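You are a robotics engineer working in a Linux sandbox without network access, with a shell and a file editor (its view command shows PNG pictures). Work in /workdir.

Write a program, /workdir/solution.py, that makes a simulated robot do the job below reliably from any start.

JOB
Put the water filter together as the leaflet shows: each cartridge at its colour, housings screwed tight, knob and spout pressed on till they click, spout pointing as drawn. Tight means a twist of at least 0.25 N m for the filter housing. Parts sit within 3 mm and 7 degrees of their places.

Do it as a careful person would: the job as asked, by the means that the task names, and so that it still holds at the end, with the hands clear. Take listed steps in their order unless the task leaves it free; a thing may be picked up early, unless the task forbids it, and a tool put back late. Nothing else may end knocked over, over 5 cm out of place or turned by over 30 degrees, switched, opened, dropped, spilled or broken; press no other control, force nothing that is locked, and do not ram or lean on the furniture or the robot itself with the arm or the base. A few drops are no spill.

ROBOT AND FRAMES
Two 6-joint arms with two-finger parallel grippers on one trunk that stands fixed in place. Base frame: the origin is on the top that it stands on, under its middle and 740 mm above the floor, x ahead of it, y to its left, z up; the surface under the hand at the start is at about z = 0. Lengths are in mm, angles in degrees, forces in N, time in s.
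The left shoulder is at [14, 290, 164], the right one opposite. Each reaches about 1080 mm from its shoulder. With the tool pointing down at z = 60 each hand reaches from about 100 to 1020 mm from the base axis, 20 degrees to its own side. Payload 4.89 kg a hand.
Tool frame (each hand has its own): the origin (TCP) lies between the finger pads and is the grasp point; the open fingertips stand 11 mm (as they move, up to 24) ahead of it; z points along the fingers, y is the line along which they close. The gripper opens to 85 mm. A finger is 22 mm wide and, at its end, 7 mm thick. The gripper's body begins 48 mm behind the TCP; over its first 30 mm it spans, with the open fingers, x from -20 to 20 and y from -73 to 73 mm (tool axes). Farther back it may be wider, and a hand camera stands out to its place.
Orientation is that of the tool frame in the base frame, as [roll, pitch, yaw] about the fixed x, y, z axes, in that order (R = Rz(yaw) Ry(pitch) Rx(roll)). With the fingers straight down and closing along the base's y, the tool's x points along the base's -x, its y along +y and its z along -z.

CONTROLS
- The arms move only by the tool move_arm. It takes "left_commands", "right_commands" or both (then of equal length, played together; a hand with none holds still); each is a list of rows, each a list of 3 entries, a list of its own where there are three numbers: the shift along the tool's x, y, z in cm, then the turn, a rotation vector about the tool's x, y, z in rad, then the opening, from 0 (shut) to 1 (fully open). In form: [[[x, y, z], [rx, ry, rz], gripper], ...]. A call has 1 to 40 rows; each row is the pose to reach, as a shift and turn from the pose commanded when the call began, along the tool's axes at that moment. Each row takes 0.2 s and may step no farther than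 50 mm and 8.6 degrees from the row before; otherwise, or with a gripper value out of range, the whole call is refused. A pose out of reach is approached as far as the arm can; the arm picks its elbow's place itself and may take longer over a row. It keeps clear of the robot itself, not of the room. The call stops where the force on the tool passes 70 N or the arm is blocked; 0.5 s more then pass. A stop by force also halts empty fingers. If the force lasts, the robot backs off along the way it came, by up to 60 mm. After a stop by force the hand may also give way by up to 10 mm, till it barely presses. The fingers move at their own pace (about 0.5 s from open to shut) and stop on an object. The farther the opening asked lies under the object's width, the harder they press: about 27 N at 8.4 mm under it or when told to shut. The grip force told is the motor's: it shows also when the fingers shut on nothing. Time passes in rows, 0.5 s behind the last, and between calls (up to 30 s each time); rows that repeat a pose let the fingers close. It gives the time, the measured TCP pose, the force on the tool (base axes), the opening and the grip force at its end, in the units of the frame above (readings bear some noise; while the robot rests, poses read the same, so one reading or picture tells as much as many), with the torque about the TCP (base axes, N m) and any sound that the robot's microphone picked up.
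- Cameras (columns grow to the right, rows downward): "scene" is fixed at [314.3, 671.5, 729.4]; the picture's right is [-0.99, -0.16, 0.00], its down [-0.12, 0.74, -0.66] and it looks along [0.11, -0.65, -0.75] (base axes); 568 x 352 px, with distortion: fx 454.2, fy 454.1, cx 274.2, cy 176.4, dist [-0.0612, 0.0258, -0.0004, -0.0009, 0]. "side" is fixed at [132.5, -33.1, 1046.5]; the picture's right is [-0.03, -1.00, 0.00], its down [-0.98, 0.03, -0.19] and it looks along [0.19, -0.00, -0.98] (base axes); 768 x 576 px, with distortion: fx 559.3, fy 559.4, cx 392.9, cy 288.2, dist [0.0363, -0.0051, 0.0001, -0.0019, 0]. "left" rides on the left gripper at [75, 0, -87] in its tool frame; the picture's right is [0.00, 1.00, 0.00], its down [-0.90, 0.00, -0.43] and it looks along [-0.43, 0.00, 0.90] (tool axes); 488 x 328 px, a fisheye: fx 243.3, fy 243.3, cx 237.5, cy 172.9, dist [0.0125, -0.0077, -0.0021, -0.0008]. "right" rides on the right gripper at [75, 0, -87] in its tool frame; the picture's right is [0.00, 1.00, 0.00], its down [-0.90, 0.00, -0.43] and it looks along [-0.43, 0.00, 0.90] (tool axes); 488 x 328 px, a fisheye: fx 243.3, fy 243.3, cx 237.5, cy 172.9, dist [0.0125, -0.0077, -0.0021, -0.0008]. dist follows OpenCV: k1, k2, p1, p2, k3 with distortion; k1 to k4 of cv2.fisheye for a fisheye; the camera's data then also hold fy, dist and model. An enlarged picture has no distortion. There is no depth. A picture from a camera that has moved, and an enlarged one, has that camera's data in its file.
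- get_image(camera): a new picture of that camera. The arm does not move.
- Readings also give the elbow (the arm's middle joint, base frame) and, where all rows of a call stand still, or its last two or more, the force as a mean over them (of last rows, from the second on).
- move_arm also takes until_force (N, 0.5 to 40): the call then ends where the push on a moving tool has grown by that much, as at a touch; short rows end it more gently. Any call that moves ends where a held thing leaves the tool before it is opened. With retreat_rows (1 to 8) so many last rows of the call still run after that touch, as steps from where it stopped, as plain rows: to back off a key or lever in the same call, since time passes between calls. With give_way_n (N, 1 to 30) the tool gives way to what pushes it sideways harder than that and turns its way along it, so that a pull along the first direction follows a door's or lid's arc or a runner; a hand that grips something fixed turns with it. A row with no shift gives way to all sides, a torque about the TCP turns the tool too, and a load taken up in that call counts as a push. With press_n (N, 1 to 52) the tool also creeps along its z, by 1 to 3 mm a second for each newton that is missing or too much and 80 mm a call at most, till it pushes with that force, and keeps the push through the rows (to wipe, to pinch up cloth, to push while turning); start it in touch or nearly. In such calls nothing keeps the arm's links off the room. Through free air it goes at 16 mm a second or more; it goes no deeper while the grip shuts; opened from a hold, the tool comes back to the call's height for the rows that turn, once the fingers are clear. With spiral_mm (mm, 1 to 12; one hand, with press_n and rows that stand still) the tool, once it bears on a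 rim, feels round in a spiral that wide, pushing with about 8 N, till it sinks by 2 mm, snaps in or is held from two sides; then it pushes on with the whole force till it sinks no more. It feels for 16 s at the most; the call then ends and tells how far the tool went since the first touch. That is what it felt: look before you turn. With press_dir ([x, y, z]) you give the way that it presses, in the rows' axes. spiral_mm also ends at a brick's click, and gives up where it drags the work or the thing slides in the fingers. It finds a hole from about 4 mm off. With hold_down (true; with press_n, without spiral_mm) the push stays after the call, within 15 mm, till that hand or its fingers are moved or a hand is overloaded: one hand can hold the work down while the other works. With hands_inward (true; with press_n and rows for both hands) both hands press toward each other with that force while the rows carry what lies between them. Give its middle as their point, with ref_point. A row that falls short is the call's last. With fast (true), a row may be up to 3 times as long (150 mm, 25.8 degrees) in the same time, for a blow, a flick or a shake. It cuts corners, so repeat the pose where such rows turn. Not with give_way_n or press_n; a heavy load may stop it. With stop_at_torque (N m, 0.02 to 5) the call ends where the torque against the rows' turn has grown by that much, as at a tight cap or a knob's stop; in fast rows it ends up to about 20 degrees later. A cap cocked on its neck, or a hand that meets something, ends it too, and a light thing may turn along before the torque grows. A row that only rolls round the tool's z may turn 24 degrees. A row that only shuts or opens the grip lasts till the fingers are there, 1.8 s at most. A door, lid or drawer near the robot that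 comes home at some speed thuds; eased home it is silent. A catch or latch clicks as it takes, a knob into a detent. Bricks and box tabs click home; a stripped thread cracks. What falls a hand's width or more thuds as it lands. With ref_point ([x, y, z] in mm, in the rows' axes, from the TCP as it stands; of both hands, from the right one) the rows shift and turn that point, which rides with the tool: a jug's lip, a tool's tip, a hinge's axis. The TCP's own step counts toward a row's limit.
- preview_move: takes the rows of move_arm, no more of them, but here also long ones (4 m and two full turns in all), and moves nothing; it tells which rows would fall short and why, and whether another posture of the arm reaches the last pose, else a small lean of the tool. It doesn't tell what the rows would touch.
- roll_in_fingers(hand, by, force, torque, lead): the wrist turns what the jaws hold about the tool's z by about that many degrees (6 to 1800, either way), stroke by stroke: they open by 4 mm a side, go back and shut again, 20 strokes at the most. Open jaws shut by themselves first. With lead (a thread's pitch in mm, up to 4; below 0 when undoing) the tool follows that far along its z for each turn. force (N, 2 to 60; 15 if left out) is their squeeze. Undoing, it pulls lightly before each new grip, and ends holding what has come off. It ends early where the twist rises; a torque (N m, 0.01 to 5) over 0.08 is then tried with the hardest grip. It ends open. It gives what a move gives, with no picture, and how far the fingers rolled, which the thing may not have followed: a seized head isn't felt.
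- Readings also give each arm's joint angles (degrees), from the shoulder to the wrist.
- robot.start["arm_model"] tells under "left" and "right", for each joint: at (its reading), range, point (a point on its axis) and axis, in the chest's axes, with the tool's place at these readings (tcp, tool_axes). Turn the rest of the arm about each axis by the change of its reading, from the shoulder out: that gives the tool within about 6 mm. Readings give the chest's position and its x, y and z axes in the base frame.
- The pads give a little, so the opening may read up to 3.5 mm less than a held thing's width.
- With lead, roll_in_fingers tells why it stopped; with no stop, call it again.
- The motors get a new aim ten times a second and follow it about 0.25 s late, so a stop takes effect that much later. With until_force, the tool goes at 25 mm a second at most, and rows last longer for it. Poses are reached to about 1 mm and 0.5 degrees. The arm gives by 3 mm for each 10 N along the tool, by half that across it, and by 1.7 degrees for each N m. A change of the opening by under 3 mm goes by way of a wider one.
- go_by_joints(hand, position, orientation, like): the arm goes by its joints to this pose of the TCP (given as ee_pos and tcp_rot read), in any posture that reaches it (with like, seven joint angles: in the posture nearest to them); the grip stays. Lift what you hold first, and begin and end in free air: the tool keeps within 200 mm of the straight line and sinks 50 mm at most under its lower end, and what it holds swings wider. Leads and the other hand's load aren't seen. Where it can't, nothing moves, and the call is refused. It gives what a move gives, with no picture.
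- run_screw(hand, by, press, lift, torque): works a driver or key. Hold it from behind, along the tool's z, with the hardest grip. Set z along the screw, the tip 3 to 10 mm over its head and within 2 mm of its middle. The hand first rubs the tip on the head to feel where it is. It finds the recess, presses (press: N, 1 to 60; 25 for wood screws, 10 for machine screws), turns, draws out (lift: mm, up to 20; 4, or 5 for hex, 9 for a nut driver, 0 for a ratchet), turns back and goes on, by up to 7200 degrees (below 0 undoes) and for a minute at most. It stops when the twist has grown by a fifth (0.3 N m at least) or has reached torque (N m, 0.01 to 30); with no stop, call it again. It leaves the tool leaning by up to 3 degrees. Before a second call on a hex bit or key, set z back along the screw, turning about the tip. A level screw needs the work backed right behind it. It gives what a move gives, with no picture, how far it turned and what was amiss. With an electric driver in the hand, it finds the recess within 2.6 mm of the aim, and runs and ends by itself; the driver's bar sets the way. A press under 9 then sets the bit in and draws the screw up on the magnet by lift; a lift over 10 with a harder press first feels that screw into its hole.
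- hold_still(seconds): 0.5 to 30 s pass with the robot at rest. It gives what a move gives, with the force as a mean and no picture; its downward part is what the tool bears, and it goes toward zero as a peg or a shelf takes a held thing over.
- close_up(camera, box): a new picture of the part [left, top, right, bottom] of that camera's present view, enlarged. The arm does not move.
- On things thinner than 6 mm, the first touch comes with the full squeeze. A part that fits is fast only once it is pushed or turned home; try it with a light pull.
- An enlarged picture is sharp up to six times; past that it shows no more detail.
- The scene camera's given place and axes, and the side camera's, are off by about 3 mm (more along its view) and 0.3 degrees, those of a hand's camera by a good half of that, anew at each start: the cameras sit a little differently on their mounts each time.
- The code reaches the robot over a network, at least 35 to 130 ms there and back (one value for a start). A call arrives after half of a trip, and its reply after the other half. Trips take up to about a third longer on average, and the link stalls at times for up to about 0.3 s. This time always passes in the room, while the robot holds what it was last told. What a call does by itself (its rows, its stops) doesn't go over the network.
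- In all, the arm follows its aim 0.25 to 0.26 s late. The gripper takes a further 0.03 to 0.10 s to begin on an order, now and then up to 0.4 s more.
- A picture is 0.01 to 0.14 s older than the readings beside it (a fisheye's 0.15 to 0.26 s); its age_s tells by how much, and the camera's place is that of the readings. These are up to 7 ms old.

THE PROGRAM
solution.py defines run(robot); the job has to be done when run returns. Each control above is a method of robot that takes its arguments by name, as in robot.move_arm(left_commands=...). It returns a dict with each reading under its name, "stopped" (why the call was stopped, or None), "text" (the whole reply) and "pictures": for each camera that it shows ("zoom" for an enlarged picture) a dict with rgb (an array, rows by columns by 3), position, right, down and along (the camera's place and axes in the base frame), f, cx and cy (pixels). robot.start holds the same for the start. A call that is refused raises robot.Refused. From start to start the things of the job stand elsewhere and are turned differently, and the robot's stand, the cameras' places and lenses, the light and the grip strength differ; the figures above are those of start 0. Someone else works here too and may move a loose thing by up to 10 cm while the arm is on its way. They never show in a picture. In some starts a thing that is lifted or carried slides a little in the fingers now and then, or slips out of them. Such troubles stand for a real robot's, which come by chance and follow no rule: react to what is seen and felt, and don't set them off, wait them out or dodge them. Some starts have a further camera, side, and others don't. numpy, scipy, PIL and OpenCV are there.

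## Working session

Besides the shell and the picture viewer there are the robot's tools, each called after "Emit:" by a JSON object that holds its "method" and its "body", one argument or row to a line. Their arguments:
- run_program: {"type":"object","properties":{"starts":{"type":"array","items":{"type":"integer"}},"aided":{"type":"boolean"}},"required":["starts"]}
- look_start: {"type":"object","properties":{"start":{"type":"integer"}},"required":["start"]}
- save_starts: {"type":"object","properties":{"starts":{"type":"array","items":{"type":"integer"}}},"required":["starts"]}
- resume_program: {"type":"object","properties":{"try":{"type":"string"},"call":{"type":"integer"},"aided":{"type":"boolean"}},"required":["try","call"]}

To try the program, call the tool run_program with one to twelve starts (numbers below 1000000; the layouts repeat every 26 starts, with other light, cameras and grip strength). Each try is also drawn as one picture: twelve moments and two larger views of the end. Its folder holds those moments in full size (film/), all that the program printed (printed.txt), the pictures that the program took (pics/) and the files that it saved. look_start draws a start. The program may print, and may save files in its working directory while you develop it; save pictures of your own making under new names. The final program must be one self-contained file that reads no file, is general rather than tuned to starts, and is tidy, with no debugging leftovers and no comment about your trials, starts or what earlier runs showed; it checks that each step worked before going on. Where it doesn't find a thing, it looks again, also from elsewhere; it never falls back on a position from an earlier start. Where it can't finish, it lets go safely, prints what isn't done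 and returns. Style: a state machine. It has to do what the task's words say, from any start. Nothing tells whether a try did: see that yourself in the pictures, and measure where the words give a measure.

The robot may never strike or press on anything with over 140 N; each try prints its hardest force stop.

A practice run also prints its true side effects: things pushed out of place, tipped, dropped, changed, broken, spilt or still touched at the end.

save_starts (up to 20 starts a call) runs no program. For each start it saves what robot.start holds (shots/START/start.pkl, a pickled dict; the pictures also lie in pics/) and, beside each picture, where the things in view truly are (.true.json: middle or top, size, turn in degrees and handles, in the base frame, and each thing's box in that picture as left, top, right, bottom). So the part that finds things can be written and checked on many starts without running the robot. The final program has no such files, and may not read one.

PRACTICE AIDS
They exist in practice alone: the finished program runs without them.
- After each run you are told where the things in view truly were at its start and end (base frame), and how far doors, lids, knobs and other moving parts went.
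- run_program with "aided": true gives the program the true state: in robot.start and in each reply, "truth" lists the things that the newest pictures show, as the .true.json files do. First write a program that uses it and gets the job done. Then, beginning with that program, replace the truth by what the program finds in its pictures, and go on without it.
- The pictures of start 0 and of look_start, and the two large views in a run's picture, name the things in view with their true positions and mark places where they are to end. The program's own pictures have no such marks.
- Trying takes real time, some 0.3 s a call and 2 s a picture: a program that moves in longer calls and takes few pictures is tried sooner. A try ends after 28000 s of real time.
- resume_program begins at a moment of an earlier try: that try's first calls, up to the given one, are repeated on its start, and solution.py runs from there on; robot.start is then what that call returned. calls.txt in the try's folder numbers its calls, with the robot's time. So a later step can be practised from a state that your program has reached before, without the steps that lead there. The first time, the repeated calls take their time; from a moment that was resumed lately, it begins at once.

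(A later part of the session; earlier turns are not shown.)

```bash
cd /workdir && cat src/f_arm.py src/g_plan.py
```

```text
# ---------------------------------------------------------------------------------------------
# Moving the arms
# ---------------------------------------------------------------------------------------------

ROW_TIME, ROW_SHIFT, ROW_TURN, MOST_ROWS = 0.2, 44, 8, 40
PARKS = [vec(pan, -20, 60, 40, 90, 0) for pan in (45, 0, -45)]
TRAVEL_ROOM = vec(18, 28, 12, 20)   # to the things, the arm itself, the mast and the other arm
WORK_ROOM = vec(2, 18, 0, 10)
HOVER = 60                          # the tool looks from this far above its work
FINGER_PLAY = 18                    # by this much the fingers open wider than a part
COMPLIANCE = vec(0.15, 0.15, 0.3)   # mm for each N


class Setback(Exception):
    """A step did not go as it should."""


class Rig:
    """The robot, its latest readings, what it has heard, and the scene around it."""

    def __init__(self, robot):
        self.robot, self.reply = robot, robot.start
        self.sounds = []
        self.scene = Scene()
        self.arms = [Arm(self, side) for side in ("left", "right")]

    def call(self, control, **arguments):
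        reply = getattr(self.robot, control)(**arguments)
        if "left_ee_pos" in reply:
            self.reply = reply
        for heard in re.findall(r"^heard: (.*)", reply["text"], re.MULTILINE):
            self.sounds += re.findall(r"snap|click|pop", heard)
        return reply


class Arm:
    def __init__(self, rig, side):
        self.rig, self.side = rig, side
        self.kinematics = Kinematics(side, rig.reply["arm_model"][side]["point"][0])
        self.aim, self.opening = self.pose, FULL_GAP    # as commanded
        self.load = None    # the held thing, with its pose in the tool frame
        self.mount, self.cast, self.is_calibrated = CAMERA, None, False
        picture = rig.reply["pictures"].get(side) or rig.call("get_image", camera=side)["pictures"][side]
        self.camera_offset = tool_of(picture).p - self.pose.p

    def reading(self, name):
        return np.array(self.rig.reply[f"{self.side}_{name}"], float)

    @property
    def other(self):
        return next(arm for arm in self.rig.arms if arm is not self)

    @property
    def pose(self):
        return Pose(self.reading("ee_pos"), Rotation.from_euler("xyz", self.reading("tcp_rot"), True).as_matrix())

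    @property
    def joints(self):
        return self.kinematics.joints(self.pose)

    @property
    def gap(self):
        return float(self.reading("finger_gap"))

    @property
    def held(self):
        """The load where it is in the room, as a list of one thing or none."""
        return [Thing(self.load.kind, self.pose @ self.load.pose)] if self.load else []

    def look(self, box=None):
        """A picture from the hand camera, or an enlarged part of it."""
        if box:
            picture = self.rig.call("close_up", camera=self.side, box=box)["pictures"]["zoom"]
        else:
            picture = self.rig.call("get_image", camera=self.side)["pictures"][self.side]
        arms = (joined(arm.spheres(arm.joints), without="link ends") for arm in self.rig.arms)
        links = [np.c_[centres[0], radii] for centres, radii in arms]
        tool = tool_of(picture).shifted(-self.camera_offset)
        view = View(picture, tool, self.mount, np.concatenate([MAST_SPHERES, *links]), self.cast)
        self.cast = view.cast
        return view

    def zoom(self, view, points):
        """An enlarged picture of the part of a view that shows these points."""
        pixels = view.project(points)
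        middle, half = (pixels.min(axis=0) + pixels.max(axis=0)) / 2, np.ptp(pixels, axis=0).max() / 2 + 25
        middle = np.clip(middle, 40, view.size - 40)
        return self.look(np.clip([middle - half, middle + half], 0, view.size).round().astype(int).ravel().tolist())

    def closer(self, view, part, solids=slice(None)):
        """A picture that is good enough to measure a part in: chrome needs an enlarged one."""
        if part.kind.colour != "chrome":
            return view
        return self.zoom(view, part.pose(np.concatenate([solid.hull for solid in part.kind.solids[solids]])))

    def find_load(self, view):
        """See how the held part sits in the fingers, where it may have slid or swung; tell whether it shows."""
        load, down = self.load, -self.pose.R[2]
        step, is_spout = min(np.degrees(7 / norm(load.pose.p)), 8), load.kind is SPOUT
        swings = sorted(np.r_[-np.arange(step, 18, step), np.arange(0, 18, step)], key=abs)
        guesses = [Pose(slide * down, turn(X, sway) @ turn(Y, swing)) @ load.pose
                   for slide, swing, sway in product((0, 6, 12, 19, 27), swings, (0, -4, 4) if is_spout else [0])]
        view = self.closer(view, self.held[0], slice(3))
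        found = best_fit([view], load.kind, guesses, (2, 0.5, 2, 2 if is_spout else 0.5, 2, 0), 5, held=True)
        if found.support < (0.45 if is_spout else 0.3):
            return False
        load.pose = found.pose
        return True

    def spheres(self, qs, gap=None, load=None):
        hand = hand_spheres(self.gap if gap is None else gap)
        if load:
            hand = np.r_[hand, np.c_[load.skin, np.zeros(len(load.skin))]]
        return self.kinematics.spheres(qs, hand)

    def room(self, qs, gap=None, load=None, ignore=(), other=None):
        """For rows of joint angles: the distances that TRAVEL_ROOM lists."""
        links = self.spheres(qs, gap, load)
        centres, radii = joined(links, without="shoulder")
        distances = [thing.distance(centres) for thing in self.rig.scene.things if thing not in ignore]
        to_things = (np.min([centres[..., 2] + WORK_ROOM[0], *distances], axis=0) - radii).min(axis=1)
        to_itself = np.min([sphere_gap(links[a], links[b]) for a in ("hand", "wrist")
                            for b in ("shoulder", "upper arm")], axis=0)
        centres, radii = joined(links, without="link ends")
        to_mast = np.min([(solid.distance(centres) - radii).min(axis=1) for solid in MAST], axis=0)
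        others = joined(self.other.spheres(self.other.joints if other is None else other), without="link ends")
        return np.stack([to_things, to_itself, to_mast, sphere_gap((centres, radii), others)], axis=1)

    def rows(self, poses, opening):
        rows, twist = [], np.zeros(3)
        for step in (self.aim.inverse() @ pose for pose in poses):
            short = turn_vector(step.R)
            twist = min((short + laps * 2 * np.pi * unit(short) for laps in (0, -1, 1)), key=lambda v: norm(v - twist))
            rows.append([(step.p / 10).tolist(), twist.tolist(), opening / FULL_GAP])
        return {f"{self.side}_commands": rows}

    def track(self, expected=None):
        """Keep up with the commanded pose, from which rows count and which the readings show only roughly."""
        felt = self.pose.shifted(-self.reading("ft_force") * COMPLIANCE)
        if expected is None or norm(felt.p - expected.p) > 8:
            self.aim = felt
        else:
            self.aim = between(expected, felt, 0.3 / max(norm(felt.p - expected.p) / 1.5, 1))

    def play(self, poses, **options):
        """Run one call of rows through the poses."""
        reply = self.rig.call("move_arm", **self.rows(poses, self.opening), **options)
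        fell_short, is_lost = "out of reach" in reply["text"], "left the tool" in reply["text"]
        self.track(None if fell_short or reply["stopped"] or "press_n" in options else poses[-1])
        if self.load and (is_lost or self.gap < self.load.kind.width - 5):
            name, self.load = self.load.kind.name, None
            self.rig.scene.upset = True
            raise Setback(f"the {name} slipped out of the fingers")
        if fell_short and norm(self.pose.p - poses[-1].p) > 6 or reply["stopped"] and not options and not is_lost:
            raise Setback(f"the {self.side} arm did not get to its goal: {reply['stopped'] or 'out of reach'}")
        return reply

    def glide(self, goal, speed=150, rest=0, **options):
        """Move in a straight line, then stand still for some rows."""
        count = max(norm(goal.p - self.aim.p) / (speed * ROW_TIME), turn_angle(self.aim.R.T @ goal.R) / ROW_TURN, 1)
        shares = np.linspace(0, 1, min(int(np.ceil(count)), MOST_ROWS - rest) + 1)[1:]
        return self.play([between(self.aim, goal, share) for share in shares] + rest * [goal], **options)

    def set_fingers(self, opening):
        self.opening = float(np.clip(opening, 0, FULL_GAP))
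        return self.play([self.aim])

    def feel_to(self, goal, speed, force):
        """Move slowly in a straight line; tell whether the tool met something on the way."""
        return bool(self.glide(goal, speed, until_force=force)["stopped"])

    def press(self, force, **options):
        """Push straight down."""
        self.play(8 * [self.aim], press_n=force, press_dir=(-self.aim.R[2]).tolist(), **options)

    def relax(self):
        """Give way until the tool no longer pushes on anything."""
        if norm(self.reading("ft_force")) > 4:
            self.glide(self.pose)

    def line(self, a, b):
        """Rows of joint angles that lead from a to b in steps that the arm accepts."""
        qs = np.linspace(a, b, 31)
        tcp, axes = self.kinematics.chain(qs)[3:]
        twists = Rotation.from_matrix(axes[:-1].transpose(0, 2, 1) @ axes[1:]).magnitude()
        effort = np.max([norm(np.diff(tcp, axis=0)) / ROW_SHIFT, np.degrees(twists) / ROW_TURN,
                         np.abs(np.diff(qs, axis=0)).max(axis=1) / (1.5 * ROW_TURN)], axis=0)
        spent = np.r_[0, np.cumsum(effort + 1e-6)]
        shares = np.interp(np.linspace(0, spent[-1], int(np.ceil(spent[-1])) + 1), spent, np.linspace(0, 1, 31))
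        return a + shares[1:, None] * (b - a)

    def is_clear(self, qs, gap):
        """Whether a path keeps its distance; near and above its ends it may be as close as these are."""
        qs = np.r_[qs[:1], np.stack([(qs[:-1] + qs[1:]) / 2, qs[1:]], axis=1).reshape(-1, 6)]
        room = self.room(qs, gap, self.load)
        way = np.r_[0, np.cumsum(norm(np.diff(self.kinematics.chain(qs)[3][:, :2], axis=0)))][:, None]
        near_ends = np.minimum(room[0] - 5 + 0.1 * way, room[-1] - 1.5 + 0.1 * (way[-1] - way))
        return np.all(room >= np.minimum(TRAVEL_ROOM, near_ends))

    def routes(self, target):
        """Clear paths to these joint angles, the shortest first."""
        kinematics, start = self.kinematics, self.joints
        gap = max(self.gap, self.opening)

        def away(q, back):
            """Ways to leave a pose: straight up, or else back along the fingers and then up."""
            pose = kinematics.poses(q)[0] @ Pose((0, 0, -back))
            raised = (kinematics.reach(pose.raised(height)) for height in range(0 if back else 40, 241, 40))
            stops = list(takewhile(lambda stop: stop is not None, raised))
            return [stops[:count] for count in (0, 1, 3, 6) if count <= len(stops)]

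        def through(stops):
            stops = [start, *stops, target]
            return np.concatenate([[start]] + [self.line(a, b) for a, b in zip(stops, stops[1:])])

        detours = [[np.r_[pan, lift, elbow, lift + elbow, 90, (start[5] + target[5]) / 2]]
                   for pan in (start[0], (start[0] + target[0]) / 2, target[0], 10)
                   for lift, elbow in ((-20, 100), (10, 65), (-20, 60))]
        for back, middles in product((0, 60), ([[]], detours)):
            paths = [through(rise + middle + drop[::-1])
                     for rise, middle, drop in product(away(start, back), middles, away(target, 0))]
            yield from (path for path in sorted(paths, key=len) if self.is_clear(path, gap))

    def refusal(self, poses):
        """The first of these poses that the robot itself finds out of its reach, if any."""
        picked = [poses[i] for i in np.unique(np.linspace(0, len(poses) - 1, MOST_ROWS).round().astype(int))]
        widest = max(self.opening, self.load.kind.width + FINGER_PLAY if self.load else 0)
        try:
            reply = self.rig.call("preview_move", **self.rows(picked, widest))
        except self.rig.robot.Refused:
            return picked[len(picked) // 2]
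        short = re.search(r"fall short: row (\d+)", reply["text"])
        return short and picked[int(short[1]) - 1]

    def travel(self, goal, then=()):
        """Go round all that is in the way to a pose, if the poses in `then` can be reached from it."""
        target, barred = self.kinematics.reach(goal), []
        for path in self.routes(target) if target is not None else ():
            poses = self.kinematics.poses(path[1:])
            if any(is_close(pose, bar) for pose, bar in product(poses, barred)):
                continue
            barred.append(self.refusal([*poses, *then]))
            if not barred[-1]:
                self.follow(poses)
                return True
            if len(barred) > 10 or any(is_close(pose, barred[-1]) for pose in (goal, *then)):
                break
        return False

    def withdraw(self, backward=False):
        """Draw the hand up from its work or, if asked or where the arm is too cramped for that, back."""
        for goal in (self.aim.raised(HOVER), self.aim @ Pose((0, 0, -HOVER)))[backward:]:
            if not self.refusal([goal]):
                self.glide(goal, speed=70, rest=1)
                break

    def follow(self, poses):
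        while poses:
            count = len(list(takewhile(lambda pose: turn_angle(self.aim.R.T @ pose.R) < 165, poses[:MOST_ROWS - 2])))
            leg, poses = poses[:count], poses[count:]
            self.play([between(self.aim, leg[0], 0.5)] + leg + leg[-1:])

    def is_parked(self):
        return any(np.abs(self.joints - park).max() < 5 for park in PARKS)

    def park(self):
        if not self.is_parked() and not any(self.travel(pose) for pose in self.kinematics.poses(PARKS)):
            raise Setback(f"the {self.side} arm finds no way to its resting place")


# ---------------------------------------------------------------------------------------------
# Choosing a grasp
# ---------------------------------------------------------------------------------------------

SQUEEZE = 9         # the fingers are told to shut this much under a part's width
SHOVE = 60          # a part that no grasp reaches is pushed this far


class Goal(Enum):
    """Where a part is taken: to its seat, or to a free spot of the table from which it can be taken better."""
    SEAT = auto()
    UPRIGHT = auto()
    ON_SIDE = auto()


@dataclass
class Grasp:
    arm: Arm
    part: Thing
    hold: Pose      # the tool in the part's frame
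    goal: Goal
    cost: float
    setbacks: int = 0

    @property
    def tool(self):
        return self.part.pose @ self.hold


def slant(tool):
    return 180 - tool.tilt


def holds(part, lean, goal):
    """The ways to hold a part with the tool this far off its axis, each from the deepest to the shallowest.

    A part is held by its top, unless it is to lie on its side: then by its foot, or anywhere if it lies already.
    """
    kind = part.kind
    pinches, depth, yaws, leans = [kind.pinch], kind.depth, range(0, 360, 15), {lean, -lean}
    ends = [Pose()]
    if kind is SPOUT and part.is_lying:
        pinches, depth, leans = TUBE_PINCHES, TUBE_DEPTH, [lean]     # with the plug on the camera's side
    elif kind is SPOUT:
        yaws = (0, 180)
    elif goal is Goal.ON_SIDE and part.is_lying:
        ends, pinches = [Pose(), kind.reversal], [kind.pinch, kind.height / 2 * UP]
    elif goal is Goal.ON_SIDE:
        ends = [kind.reversal]
    for end, pinch, yaw, lean in product(ends, pinches, yaws, leans):
        tool = end @ tool_pose(pinch, yaw, lean)
        yield [tool @ Pose((0, 0, share * depth - fingertip(kind.width))) for share in (1, 0.75, 0.5, 0.33)]


def effort(arm, tool, width, part=None, slack=0, play=FINGER_PLAY):
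    """How awkward it is to hold a part of this width at a tool pose and above it; infinite where it can't be done."""
    qs = [arm.kinematics.reach(tool.raised(height)) for height in (0, HOVER / 3, HOVER)]
    if any(q is None for q in qs):
        return np.inf
    spare = np.concatenate([arm.room(qs, gap, ignore=[part], other=PARKS[0]) - WORK_ROOM
                            for gap in {width, width + play}])
    if spare.min() < -slack:
        return np.inf
    cramped = np.maximum(14 - spare.min(axis=1), 0).mean()
    elbow, swing, roll = qs[0][[2, 4, 5]]
    folded = np.maximum([elbow - 145, abs(swing - 90) - 40, 0.1 * (abs(roll) - 120)], 0).sum()
    return slant(tool) + 2 * cramped + folded


def placings(arm, part, hold, goal, seat, slack=0):
    """The part's poses at its goal that this hold allows, each with its cost, the best first."""
    kind, found = part.kind, []
    if goal is Goal.SEAT:
        hand = hand_spheres(kind.width)
        lift = 3.5 - min((hold(hand[:, :3])[:, 2] - hand[:, 3]).min(), 0)
        for yaw in range(0, 360, 15) if kind is not SPOUT else range(-105, 106, 15) if part.is_lying else [0]:
            pose = seat @ upright((0, 0, 0), yaw)
            tool = (pose @ hold).raised(lift)
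            view_across = tool.R[:, 0] @ seat.R[:, 1]
            cost = effort(arm, tool, kind.width, part, slack)
            found.append((cost + 8 * (1 - abs(view_across)) + 4 * view_across, pose))
    else:
        posture = kind.resting(turn(Y, 90 * (goal is Goal.ON_SIDE)) @ turn(UP, -heading(hold.axis)))
        radius = (kind.height if goal is Goal.ON_SIDE else kind.width) / 2 + 25
        for rank, spot in enumerate(arm.rig.scene.free_spots(part, radius)[:30]):
            poses = [upright(spot, yaw) @ posture for yaw in range(0, 360, 30)]
            found += [(effort(arm, pose @ hold, kind.width, part, slack) + rank, pose) for pose in poses]
            if sum(cost < np.inf for cost, _ in found) >= 12:
                break
    return sorted((item for item in found if item[0] < np.inf), key=lambda item: item[0])


def grasps(rig, parts, lean, goal, seat, failed):
    """The best grasps on these parts from which they can be taken to the goal. Those that have failed come last,
    and are left out after the second time.
    """
    found = []
    for arm, part in product(rig.arms, parts):
        kind, placing_costs = part.kind, {}
        for depths in holds(part, lean, goal):
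            tool = part.pose @ depths[0]
            if slant(tool) > 62 or abs(tool.R[2, 1]) > 0.55 or arm.kinematics.reach(tool) is None:
                continue
            costs = (effort(arm, part.pose @ hold, kind.width, part) + 10 * i for i, hold in enumerate(depths))
            cost, hold = next(((cost, hold) for cost, hold in zip(costs, depths) if cost < np.inf), (np.inf, None))
            if hold is None:
                continue
            alike = tuple(np.r_[hold.R[0 if kind is SPOUT else 2:].ravel(), hold.p[2] / 100].round(2))
            if alike not in placing_costs:
                options = placings(arm, part, hold, goal, seat)
                placing_costs[alike] = options[0][0] if options else np.inf
            turning = np.abs(arm.kinematics.joints(tool) - arm.joints).max()
            cost += placing_costs[alike] + 0.03 * turning + 6 * (not arm.other.is_parked())
            cost += 0.01 * norm(tool.p - seat.p) + 0.03 * norm(tool.p - arm.kinematics.base)
            cost += 30 * abs(tool.R[2, 1]) + (0, 30, np.inf)[min(sum(is_close(tool, other) for other in failed), 2)]
            eye = (tool.raised(HOVER) @ CAMERA).p
            cost += 25 * any(solid.hides(eye, part.middle[None], 15)[0] for solid in MAST)
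            if kind is SPOUT:
                cost += 25 * (hold.R[0, 0] > 0.5)   # the gooseneck would hide the plug from the camera
                hand = hand_spheres(kind.width + FINGER_PLAY)
                cost += 0 if np.all(part.distance((part.pose @ hold)(hand[:, :3])) > hand[:, 3]) else np.inf
            if cost < np.inf:
                found.append(Grasp(arm, part, hold, goal, cost))
    return sorted(found, key=lambda grasp: grasp.cost)[:8]


def tactics(part):
    """The goals and leans with which to try to take a part, in the order of choice."""
    if part.kind is SPOUT:
        return [(Goal.SEAT, lean) for lean in ((60, 75, 45, 90) if part.is_lying else (0, 15, 30, 45))]
    if part.is_standing:
        by_table = [(Goal.UPRIGHT, lean) for lean in (0, 30, 45, 60)]
        return [(Goal.SEAT, 0), (Goal.SEAT, 15), *by_table, (Goal.SEAT, 30)]
    by_top = [(Goal.UPRIGHT, lean) for lean in (60, 70, 45, 90, 30) if part.is_lying]
    return by_top + [(Goal.ON_SIDE, lean) for lean in ((90, 70, 45) if part.is_lying else (45, 60, 35))]


def shoves(rig, part):
    """Arms, with the poses between which their shut fingers can push a part to more room, the best first."""
    obstacles = rig.scene.others(part) + MAST + ARM_FEET

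    def room(shift):
        return np.minimum(rig.scene.room(part.skin + shift, part), 40).mean()

    def is_open(shift):
        return all(thing.distance(part.skin + shift).min() > min(thing.distance(part.skin).min(), 0) - 4
                   for thing in obstacles)

    def gain(way):
        """The room that is won for each push, where it may take several."""
        pushes = takewhile(lambda count: is_open(count * way), (0.2, 0.5, 1, 2, 3, 4))
        return max([(room(count * way) - room(0)) / count for count in pushes if count >= 1], default=0)

    ways = circle(SHOVE, 0, 24) @ turn(UP, heading(part.pose.axis)).T
    for way in sorted((way for way in ways if gain(way) > 0), key=gain, reverse=True):
        for lean, height in product((0, 25, -25, 50, -50), (0.5, 0.15, 0.85)):
            behind = part.pose(height * part.kind.height * UP) - np.linspace(0, 2, 71)[:, None] * way
            tips = behind[np.argmax(part.distance(behind) > 16)] - part.kind.width / 4 * UP
            for arm, yaw in product(sorted(rig.arms, key=lambda arm: norm(arm.kinematics.base - tips)), range(0, 360, 30)):
                start = tool_pose(tips, yaw, lean) @ Pose((0, 0, -fingertip(0)))
                end = start.shifted(way * (1 + 10 / SHOVE))
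                if effort(arm, start, 0, play=0) + effort(arm, end, 0, part, play=0) < np.inf:
                    yield arm, start, end


def outlooks(rig, part, faces, angle, nearest, tried):
    """Arms and tool poses from which a face of a part is seen at about this angle to its axis, the best first.

    Each face is given as a pose whose z points into it. The poses that have been tried come later.
    """
    found = []
    for face, yaw, lean, distance in product(faces, range(0, 360, 30), (-20, 0, 20), nearest + vec(0, 70, 160)):
        camera = tool_pose((0, 0, 0), yaw, lean) @ CAMERA
        eye, off = face.p - distance * camera.axis, abs(turn_angle(turn_onto(face.axis, camera.axis)) - angle)
        if off < 57 and not any(thing.hides(eye, face.p[None] + 10 * UP, 5)[0] for thing in rig.scene.others(part)):
            tool = tool_pose(eye - camera.p, yaw, lean)
            cost = distance + 3 * off + 50 * sum(turn_angle(tool.R.T @ pose.R) < 10 and norm(tool.p - pose.p) < 50
                                                 for pose in tried)
            found += [(cost + 0.1 * (norm(tool.p - arm.pose.p) + norm(tool.p - arm.kinematics.base)), arm, tool)
                      for arm in rig.arms]
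    return ((arm, tool) for _, arm, tool in sorted(found, key=lambda item: item[0])
            if effort(arm, tool, FULL_GAP, slack=-10, play=0) < np.inf)
```

```bash
cd /workdir && cat src/h_job.py
```

```text
# ---------------------------------------------------------------------------------------------
# The job
# ---------------------------------------------------------------------------------------------

# From where the table is searched: which hand, its place, its yaw and its lean.
OUTLOOKS = [(0, (385, 240, 430), 0, -15), (1, (385, -140, 430), 0, -15),
            (0, (250, 150, 400), 0, -20), (1, (270, -200, 400), 0, -20),
            (0, (430, 260, 350), 0, 0), (1, (430, -160, 350), 0, 0),
            (0, (350, 80, 400), -90, -10), (1, (350, -20, 400), 90, -10)]
# From where a camera's mount is measured, over the base; the last place faces the labels.
MOUNT_VIEWS = [((-40, 0, 175), 0), ((40, 0, 175), 180), ((0, -100, 190), 90)]
MOUNT_ZOOM = [158, 40, 318, 200]
PITCH, TIGHT = 3, 0.4
MOST_SETBACKS = 12


class State(Enum):
    SURVEY = auto()
    CALIBRATE = auto()
    CHOOSE = auto()
    TRACE = auto()
    INSPECT = auto()
    SHOVE = auto()
    AIM = auto()
    GRASP = auto()
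    CARRY = auto()
    SET_DOWN = auto()
    ALIGN = auto()
    INSERT = auto()
    SCREW = auto()
    CLICK = auto()
    RELEASE = auto()
    CHECK = auto()
    RECOVER = auto()
    FINISH = auto()
    END = auto()


@dataclass(eq=False)
class Step:
    kind: Kind
    spot: tuple
    setbacks: int = 0
    first_sound: int = 0        # the sounds from this one on belong to the step
    is_tight: bool = False


class Job:
    """The state machine. Each state is a method that returns the next state or raises a Setback."""

    def __init__(self, robot):
        self.rig = Rig(robot)
        self.scene = self.rig.scene
        self.steps = self.leaflet_steps(CARTRIDGES)
        self.arm, self.grip = self.rig.arms[0], None
        self.tried = []     # tool poses of looks, shoves and failed grasps, which had better not be repeated

    @staticmethod
    def leaflet_steps(cartridges):
        return ([Step(SEAL, neck) for neck in NECKS] + [Step(*pair) for pair in zip(cartridges, NECKS)]
                + [Step(HOUSING, neck) for neck in NECKS] + [Step(KNOB, STEM), Step(SPOUT, SOCKET)])

    def run(self):
        state = State.SURVEY
        while state is not State.END:
            try:
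                state = getattr(self, state.name.lower())()
            except (Setback, self.rig.robot.Refused) as trouble:
                print(f"{state.name.lower()}: {trouble}")
                if state is State.FINISH:
                    break
                self.step.setbacks += 1
                state = State.RECOVER
            if state is not State.END and self.steps and self.step.setbacks > MOST_SETBACKS:
                state = State.FINISH
        for step in self.steps:
            print(f"Not done: the {step.kind.name} at {step.spot} on the base.")
        if not self.steps:
            print("The water filter is assembled.")

    @property
    def step(self):
        return self.steps[0]

    @property
    def seat(self):
        return self.scene.base.pose @ Pose((*self.step.spot, self.step.kind.seat))

    @property
    def foot(self):
        """The height of the held part's foot."""
        return self.arm.held[0].pose.p[2]

    @property
    def passing_height(self):
        """At which the part's foot is safely above all that stands on its seat."""
        return 16 + max(solid.hull[:, 2].max() for solid in self.scene.base.kind.solids
                        if norm(solid.pose.p[:2] - self.step.spot) < 5)

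    @property
    def has_clicked(self):
        sounds = self.rig.sounds[self.step.first_sound:]
        return bool(sounds) and sounds[-1] != "pop"

    @property
    def holds_tube(self):
        """Whether a fallen spout is in the hand. It is only stood in its socket, and then taken anew from above."""
        return self.step.kind is SPOUT and self.grip.part.is_lying

    def over_seat(self, height):
        """The tool pose that has the held part upright over its seat, with its foot at this height."""
        held = self.arm.held[0].pose
        axes = self.seat.R if self.step.kind is SPOUT and not self.holds_tube else turn_onto(held.axis, UP) @ held.R
        return Pose((*self.seat.p[:2], height), axes) @ self.arm.load.pose.inverse()

    def points_aside(self, part):
        return part.kind is SPOUT and abs(heading(self.seat.R.T @ part.pose.R[:, 0])) > 6

    def is_on_seat(self, part):
        return part.kind is self.step.kind and norm((part.pose.p - self.seat.p)[:2]) < 4 and part.pose.tilt < 7

    def is_home(self, part):
        is_fast = {HOUSING: self.step.is_tight, KNOB: self.has_clicked, SPOUT: self.has_clicked}.get(part.kind, True)
        is_down = part.pose.p[2] < self.seat.p[2] + 4.5
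        return self.is_on_seat(part) and is_down and is_fast and not self.points_aside(part)

    def find_on_seat(self, views):
        """Whether the pictures show the step's part on its seat, at any height; if so, the scene learns of it."""
        kind = self.step.kind
        self.scene.loose = [part for part in self.scene.loose if not self.is_on_seat(part)]
        guesses = [self.seat.raised(rise) for rise in np.arange(0, kind.entry - kind.seat + 3, 4)]
        if kind is SPOUT:
            guesses += [self.seat @ upright(rise * UP, yaw) for rise, yaw in product((0, 8), (-14, -7, 7, 14))]
        best = max((best_fit([view], kind, guesses, (1, 1, 2, 1, 1, 3 * (kind is SPOUT)), 4, self.scene.things)
                    for view in views), key=lambda found: found.evidence)
        part = Thing(kind, best.pose)
        if best.support < 0.25 or not self.is_on_seat(part):
            return False
        self.scene.loose.append(part)
        return True

    def look_at(self, part, faces, angle=0, nearest=170):
        """A picture that shows one of these faces of a part; None if no camera gets there."""
        for self.arm, tool in islice(outlooks(self.rig, part, faces, angle, nearest, self.tried), 12):
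            self.arm.other.park()
            self.arm.opening = FULL_GAP
            if self.arm.travel(tool):
                self.tried.append(tool)
                return self.arm.look()
        return None

    def let_go(self):
        arm = self.arm
        arm.relax()
        arm.load = None
        arm.set_fingers(self.step.kind.width + FINGER_PLAY)
        arm.withdraw(backward=self.holds_tube)

    # -- the states --

    def survey(self):
        """Look over the table, from more and more places, until all that is needed has been seen."""
        scene, views = self.scene, []
        is_sought = not self.arm.load and self.step.kind is not SPOUT
        needed = [step.kind for step in self.steps[not is_sought:]]
        for index, (hand, point, yaw, lean) in enumerate(OUTLOOKS):
            arm = self.rig.arms[hand]
            arm.other.park()
            if arm.load or not arm.travel(tool_pose(point, yaw, lean)):
                continue
            views.append(arm.look())
            if index == 0 or not scene.find_base(views):
                continue
            scene.find_leaflet(views)
            scene.find_supports(views)
            scene.follow(views)
            if arm.is_calibrated and is_sought:
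                self.find_on_seat(views)
            if scene.complete(views, needed) and scene.leaflet:
                break
        if not scene.leaflet:
            raise Setback("the base and its leaflet are not to be seen")
        if not all(arm.is_calibrated for arm in self.rig.arms):
            return State.CALIBRATE
        return State.CARRY if self.arm.load else State.CHOOSE

    def calibrate(self):
        """Measure how each camera sits on its hand, with the base as the gauge, and read the labels."""
        scene = self.scene
        for arm in sorted(self.rig.arms, key=Arm.is_parked):
            if arm.is_calibrated:
                continue
            arm.other.park()
            views = []
            for point, yaw in MOUNT_VIEWS:
                tool = scene.base.pose @ tool_pose(point, yaw)
                if any(arm.travel(tool.raised(height)) for height in (0, 50)):
                    views += [arm.look(MOUNT_ZOOM), arm.look()]
            if len(views) < 4:
                raise Setback(f"the {arm.side} camera gets no good view of the base")
            scene.find_base(views[-1:])
            found = fit(views, scene.base, (3, 3, 0, 0, 0, 1), 8, scene.loose, mount_spread=(2, 2, 2, 0.2, 0.2, 0.2))
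            if found.support < 0.45:
                raise Setback(f"the {arm.side} camera's pictures of the base don't agree")
            scene.base.pose, arm.is_calibrated = found.pose, True
            arm.mount = views[-1].mount = arm.mount @ found.mount_error
            self.steps = self.leaflet_steps(scene.read_labels(views[-1]))
            scene.follow(views[-1:])
        return State.CHOOSE

    def choose(self):
        """Pick a part for the step, an arm and a grasp, and go to above it."""
        kind = self.step.kind
        parts = self.scene.parts(kind)
        seated = [part for part in parts if self.is_on_seat(part)]
        if seated and self.is_home(seated[0]):
            self.scene.mount(seated[0], self.steps.pop(0).spot)
            if self.steps:
                self.step.first_sound = len(self.rig.sounds)
            return State.CHOOSE if self.steps else State.FINISH
        if not parts and kind is SPOUT:
            return State.TRACE
        if not parts:
            self.scene.mirages.clear()
            raise Setback(f"no {kind.name} is to be seen")
        if not seated and any(part.is_doubtful for part in parts):
            return State.INSPECT
        standing = [part for part in parts if part.is_standing]
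        for group in [seated] if seated else [[part] for part in parts if part not in standing] + [standing]:
            for goal, lean in tactics(group[0])[:1 if seated else None] if group else ():
                for self.grip in grasps(self.rig, group, lean, goal, self.seat, self.tried):
                    self.arm = self.grip.arm
                    self.arm.other.park()
                    self.arm.opening = min(kind.width + FINGER_PLAY, FULL_GAP)
                    if self.arm.travel(self.grip.tool.raised(HOVER), then=[self.grip.tool]):
                        return State.AIM
        if seated:
            raise Setback(f"no hand can reach the {kind.name}")
        return State.SHOVE

    def trace(self):
        """Look for the spout from close by: in its socket, in its holder, and lying around them."""
        scene = self.scene
        stands = [[self.seat.raised(rise).p for rise in (0, 8, 16)]]
        stands += [[scene.holder.pose.raised(SPOUT_IN_HOLDER).p]] if scene.holder else []
        around = np.mean([feet[0] for feet in stands], axis=0) + circle(230, 0, 6)
        for place, feet in [(feet[0], feet) for feet in stands] + [(place, []) for place in around]:
            place = place * (1, 1, 0)
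            view = self.look_at(None, [Pose(place + 30 * UP, TOOL_DOWN)], 25, nearest=300)
            if not view:
                continue
            zoom = self.arm.zoom(view, np.r_[place + circle(190, 0), [place + 200 * UP]])
            fits = [scene.fit_fallen_spout([zoom], place, 140, scene.things)]
            if feet:
                scene.find_base([view])
                fits.append(scene.fit_standing_spout(zoom, feet))
            found = max(fits, key=lambda found: found.evidence)
            part = Thing(SPOUT, found.pose, is_doubtful=found is fits[0])
            if found.support > 0.35 + scene.distrust(part):
                scene.loose.append(part)
                return State.CHOOSE
        raise Setback("no spout is to be seen")

    def inspect(self):
        """Look at a part that may have fallen: how it rests, and which of its ends has the hole."""
        scene, kind = self.scene, self.step.kind
        part = next(part for part in scene.parts(kind) if part.is_doubtful)
        part.is_doubtful = False
        top, around = [Pose(part.middle, TOOL_DOWN)], np.r_[part.middle + circle(kind.height / 2 + 30, 0), part.skin]
        zooms = []
        for angle in (45, 0):
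            view = self.look_at(part, top, angle)
            if view:
                zooms.append(self.arm.zoom(view, around))
        if view and not scene.identify(part, view, zooms):
            raise Setback(f"the {kind.name} is not where it seemed to be")
        if kind is KNOB or kind in CARTRIDGES:
            if part.is_lying:
                view = self.look_at(part, [part.pose, part.reversed_pose])
            if view:
                part.pose = min(part.pose, part.reversed_pose, key=lambda end: norm(end.p - view.pose.p))
                zoom = self.arm.zoom(view, part.pose(circle(kind.width / 2, 0)))
                end = fit([zoom], part, (2, 2, 0, 0, 0, 0), 4, scene.others(part)).pose
                part.pose = part.pose if has_hole(zoom, end, kind.width / 2) else part.reversed_pose
        return State.CHOOSE

    def shove(self):
        """Push a part that no grasp reaches away from what hems it in."""
        kind = self.step.kind
        for part in self.scene.parts(kind):
            part.is_doubtful = self.scene.upset = True
            fresh = (shove for shove in shoves(self.rig, part) if not any(is_close(shove[1], p) for p in self.tried))
            for self.arm, start, end in islice(fresh, 10 * (not part.is_standing)):
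                self.arm.other.park()
                self.arm.opening = 0
                if self.arm.travel(start.raised(HOVER), then=[start, end, end.raised(HOVER)]):
                    self.tried.append(start)
                    self.scene.loose.remove(part)
                    if not self.arm.feel_to(start, speed=25, force=4):
                        self.arm.feel_to(end, speed=20, force=4)
                    self.arm.glide(self.arm.aim.raised(HOVER), speed=40)
                    self.step.setbacks += 0.5
                    return State.SURVEY
        raise Setback(f"no hand can reach the {kind.name}")

    def aim(self):
        """Look at the part from close by, and find its place exactly."""
        scene, part, expected = self.scene, self.grip.part, self.grip.tool
        view = self.arm.look()
        if part.kind is SEAL:
            scene.board = scene.find_stand([view], BOARD, scene.board) or scene.board
        if part.kind is SPOUT:
            scene.holder = scene.find_stand([view], HOLDER, scene.holder) or scene.holder
        else:
            scene.follow([view])
        if is_close(self.grip.tool, expected) and not part.is_doubtful:
            if view.shows(view.project(part.middle)) and not scene.measure(part, view, self.arm.closer(view, part)):
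                raise Setback(f"the {part.kind.name} is not where it was seen")
            tool = self.grip.tool
            is_free = effort(self.arm, tool, part.kind.width, part, slack=2) < np.inf
            if is_close(tool, expected) and is_free and not self.arm.refusal([tool]):
                return State.GRASP
        self.step.setbacks += 0.25
        return State.CHOOSE

    def grasp(self):
        arm, part, tool = self.arm, self.grip.part, self.grip.tool
        arm.glide(tool.raised(HOVER * 0.8), speed=80)
        if arm.feel_to(tool, speed=25, force=4):
            if norm(arm.pose.p - tool.p) > 4:
                raise Setback(f"the fingers met something on their way to the {part.kind.name}")
            arm.glide(arm.aim.raised(2))
        arm.set_fingers(part.kind.width - SQUEEZE)
        self.scene.loose.remove(part)
        if abs(arm.gap - part.kind.width) > 4:
            self.scene.upset = True
            raise Setback(f"the fingers did not close on the {part.kind.name}")
        held = arm.pose.inverse() @ part.pose
        arm.load = Thing(part.kind, held.shifted(-held(self.grip.hold.p)[1] * Y))
        if self.is_on_seat(part) and self.foot < part.kind.entry and part.kind in (HOUSING, KNOB, SPOUT):
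            if not self.points_aside(part):
                return State.SCREW if part.kind is HOUSING else State.CLICK
            if arm.feel_to(arm.aim.raised(15), speed=5, force=25):
                raise Setback("the spout points aside and does not come off again")
        arm.glide(arm.aim.raised(HOVER * 0.8), speed=60)
        return State.CARRY

    def carry(self):
        arm, goal, hold = self.arm, self.grip.goal, self.arm.load.pose.inverse()
        arm.other.park()
        poses = [pose for _, pose in placings(arm, self.grip.part, hold, goal, self.seat, slack=3)[:8]]
        for pose in poses + [self.grip.part.pose] * (goal is not Goal.SEAT):
            tool, rise = pose @ hold, self.passing_height - pose.p[2] if goal is Goal.SEAT else HOVER
            if arm.travel(tool.raised(rise), then=[tool, tool.raised(HOVER)]):
                return State.ALIGN if goal is Goal.SEAT else State.SET_DOWN
        raise Setback(f"there is no way to take the {self.step.kind.name} along")

    def set_down(self):
        """Lower the part onto what is under it, and leave it there."""
        arm = self.arm
        arm.feel_to(arm.aim.raised(-HOVER - 10), speed=12, force=3)
        self.scene.loose.append(Thing(arm.load.kind, arm.held[0].pose, is_doubtful=True))
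        self.scene.upset = True
        self.step.setbacks += 0.5
        self.let_go()
        return State.CHOOSE

    def align(self):
        """See the held part and the base in one picture, and bring the part over its seat."""
        arm = self.arm
        for _ in range(4):
            view = arm.look()
            if not arm.find_load(view):
                raise Setback(f"the {self.step.kind.name} is not to be made out in the fingers")
            if not self.holds_tube and not self.scene.find_base([view], arm.held):
                raise Setback("the base is not where it was")
            goal = self.over_seat(self.passing_height)
            off = norm((goal.p - arm.pose.p)[:2]) + turn_angle(goal.R.T @ arm.pose.R)
            if off > 25:
                self.step.setbacks += 0.25
                return State.CARRY
            if off < 3:
                break
            arm.glide(goal, speed=60)
        return State.INSERT

    def insert(self):
        arm, kind = self.arm, self.step.kind
        arm.glide(self.over_seat(self.passing_height - 6), speed=60)
        if kind is HOUSING and arm.feel_to(self.over_seat(kind.entry + 10), speed=25, force=3):
            raise Setback("the housing does not pass over the cartridge")
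        if kind is SEAL:
            arm.feel_to(self.over_seat(kind.entry + 6), speed=25, force=3)
        if not arm.feel_to(self.over_seat(kind.seat - 6), speed=10, force=3):
            raise Setback(f"the {kind.name} meets nothing where its seat should be")
        if kind is HOUSING:
            is_coaxial = arm.load.pose.tilt > 178.5 and norm(arm.load.pose(kind.pinch)[:2]) < 1.5
            return State.SCREW if is_coaxial else State.RELEASE
        if self.foot > kind.entry - 6:
            arm.press(max(kind.push, 8), spiral_mm=4)
        if self.foot > kind.entry - 6:
            raise Setback(f"the {kind.name} does not find its seat")
        return State.CLICK if kind in (KNOB, SPOUT) and not self.holds_tube else State.RELEASE

    def screw(self):
        arm = self.arm
        arm.press(HOUSING.push)
        arm.relax()
        arm.load = None
        for _ in range(3):
            reply = self.rig.call("roll_in_fingers", hand=arm.side, by=1500, force=20, torque=TIGHT, lead=PITCH)
            if reply["stopped"]:
                break
        arm.opening = arm.gap
        arm.track()
        self.step.is_tight = "torque asked for" in reply["text"]
        return State.RELEASE

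    def click(self):
        """Press the knob or the spout home."""
        for share in (1, 1.3):
            if not self.has_clicked:
                self.arm.press(share * self.step.kind.push)
        return State.RELEASE

    def release(self):
        self.let_go()
        return State.TRACE if self.holds_tube else State.CHECK

    def check(self):
        view = self.arm.look()
        if not self.scene.find_base([view], [Thing(self.step.kind, self.seat)]):
            raise Setback("the base is not where it was")
        if not self.find_on_seat([self.arm.closer(view, Thing(self.step.kind, self.seat))]):
            raise Setback(f"the {self.step.kind.name} is not to be seen on its seat")
        if not self.is_home(self.scene.loose[-1]):
            self.step.setbacks += 1
        return State.CHOOSE

    def recover(self):
        """Draw the hand clear, with its load if it still has it, and look afresh."""
        arm = self.arm
        if not arm.load and arm.opening < self.step.kind.width + 5:
            arm.set_fingers(self.step.kind.width + FINGER_PLAY)
        if arm.pose.p[2] < 260:
            arm.withdraw()
        if self.grip:
            self.tried.append(self.grip.tool)
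            self.grip.setbacks += 1
        if self.step.kind is SPOUT:
            self.scene.loose = [part for part in self.scene.loose if part.kind is not SPOUT]
        if not arm.load or self.grip.setbacks % 3 == 2:
            return State.SURVEY
        if self.grip.setbacks % 3 == 0 and self.grip.goal is Goal.SEAT and self.step.kind is not SPOUT:
            self.grip.goal = Goal.UPRIGHT
        return State.CARRY

    def finish(self):
        """Put back what is still held, and take the hands clear."""
        arm = self.arm
        if arm.load:
            arm.travel((self.grip.part.pose @ arm.load.pose.inverse()).raised(HOVER))
            self.set_down()
        arm.park()
        arm.other.park()
        return State.END


def run(robot):
    Job(robot).run()
```

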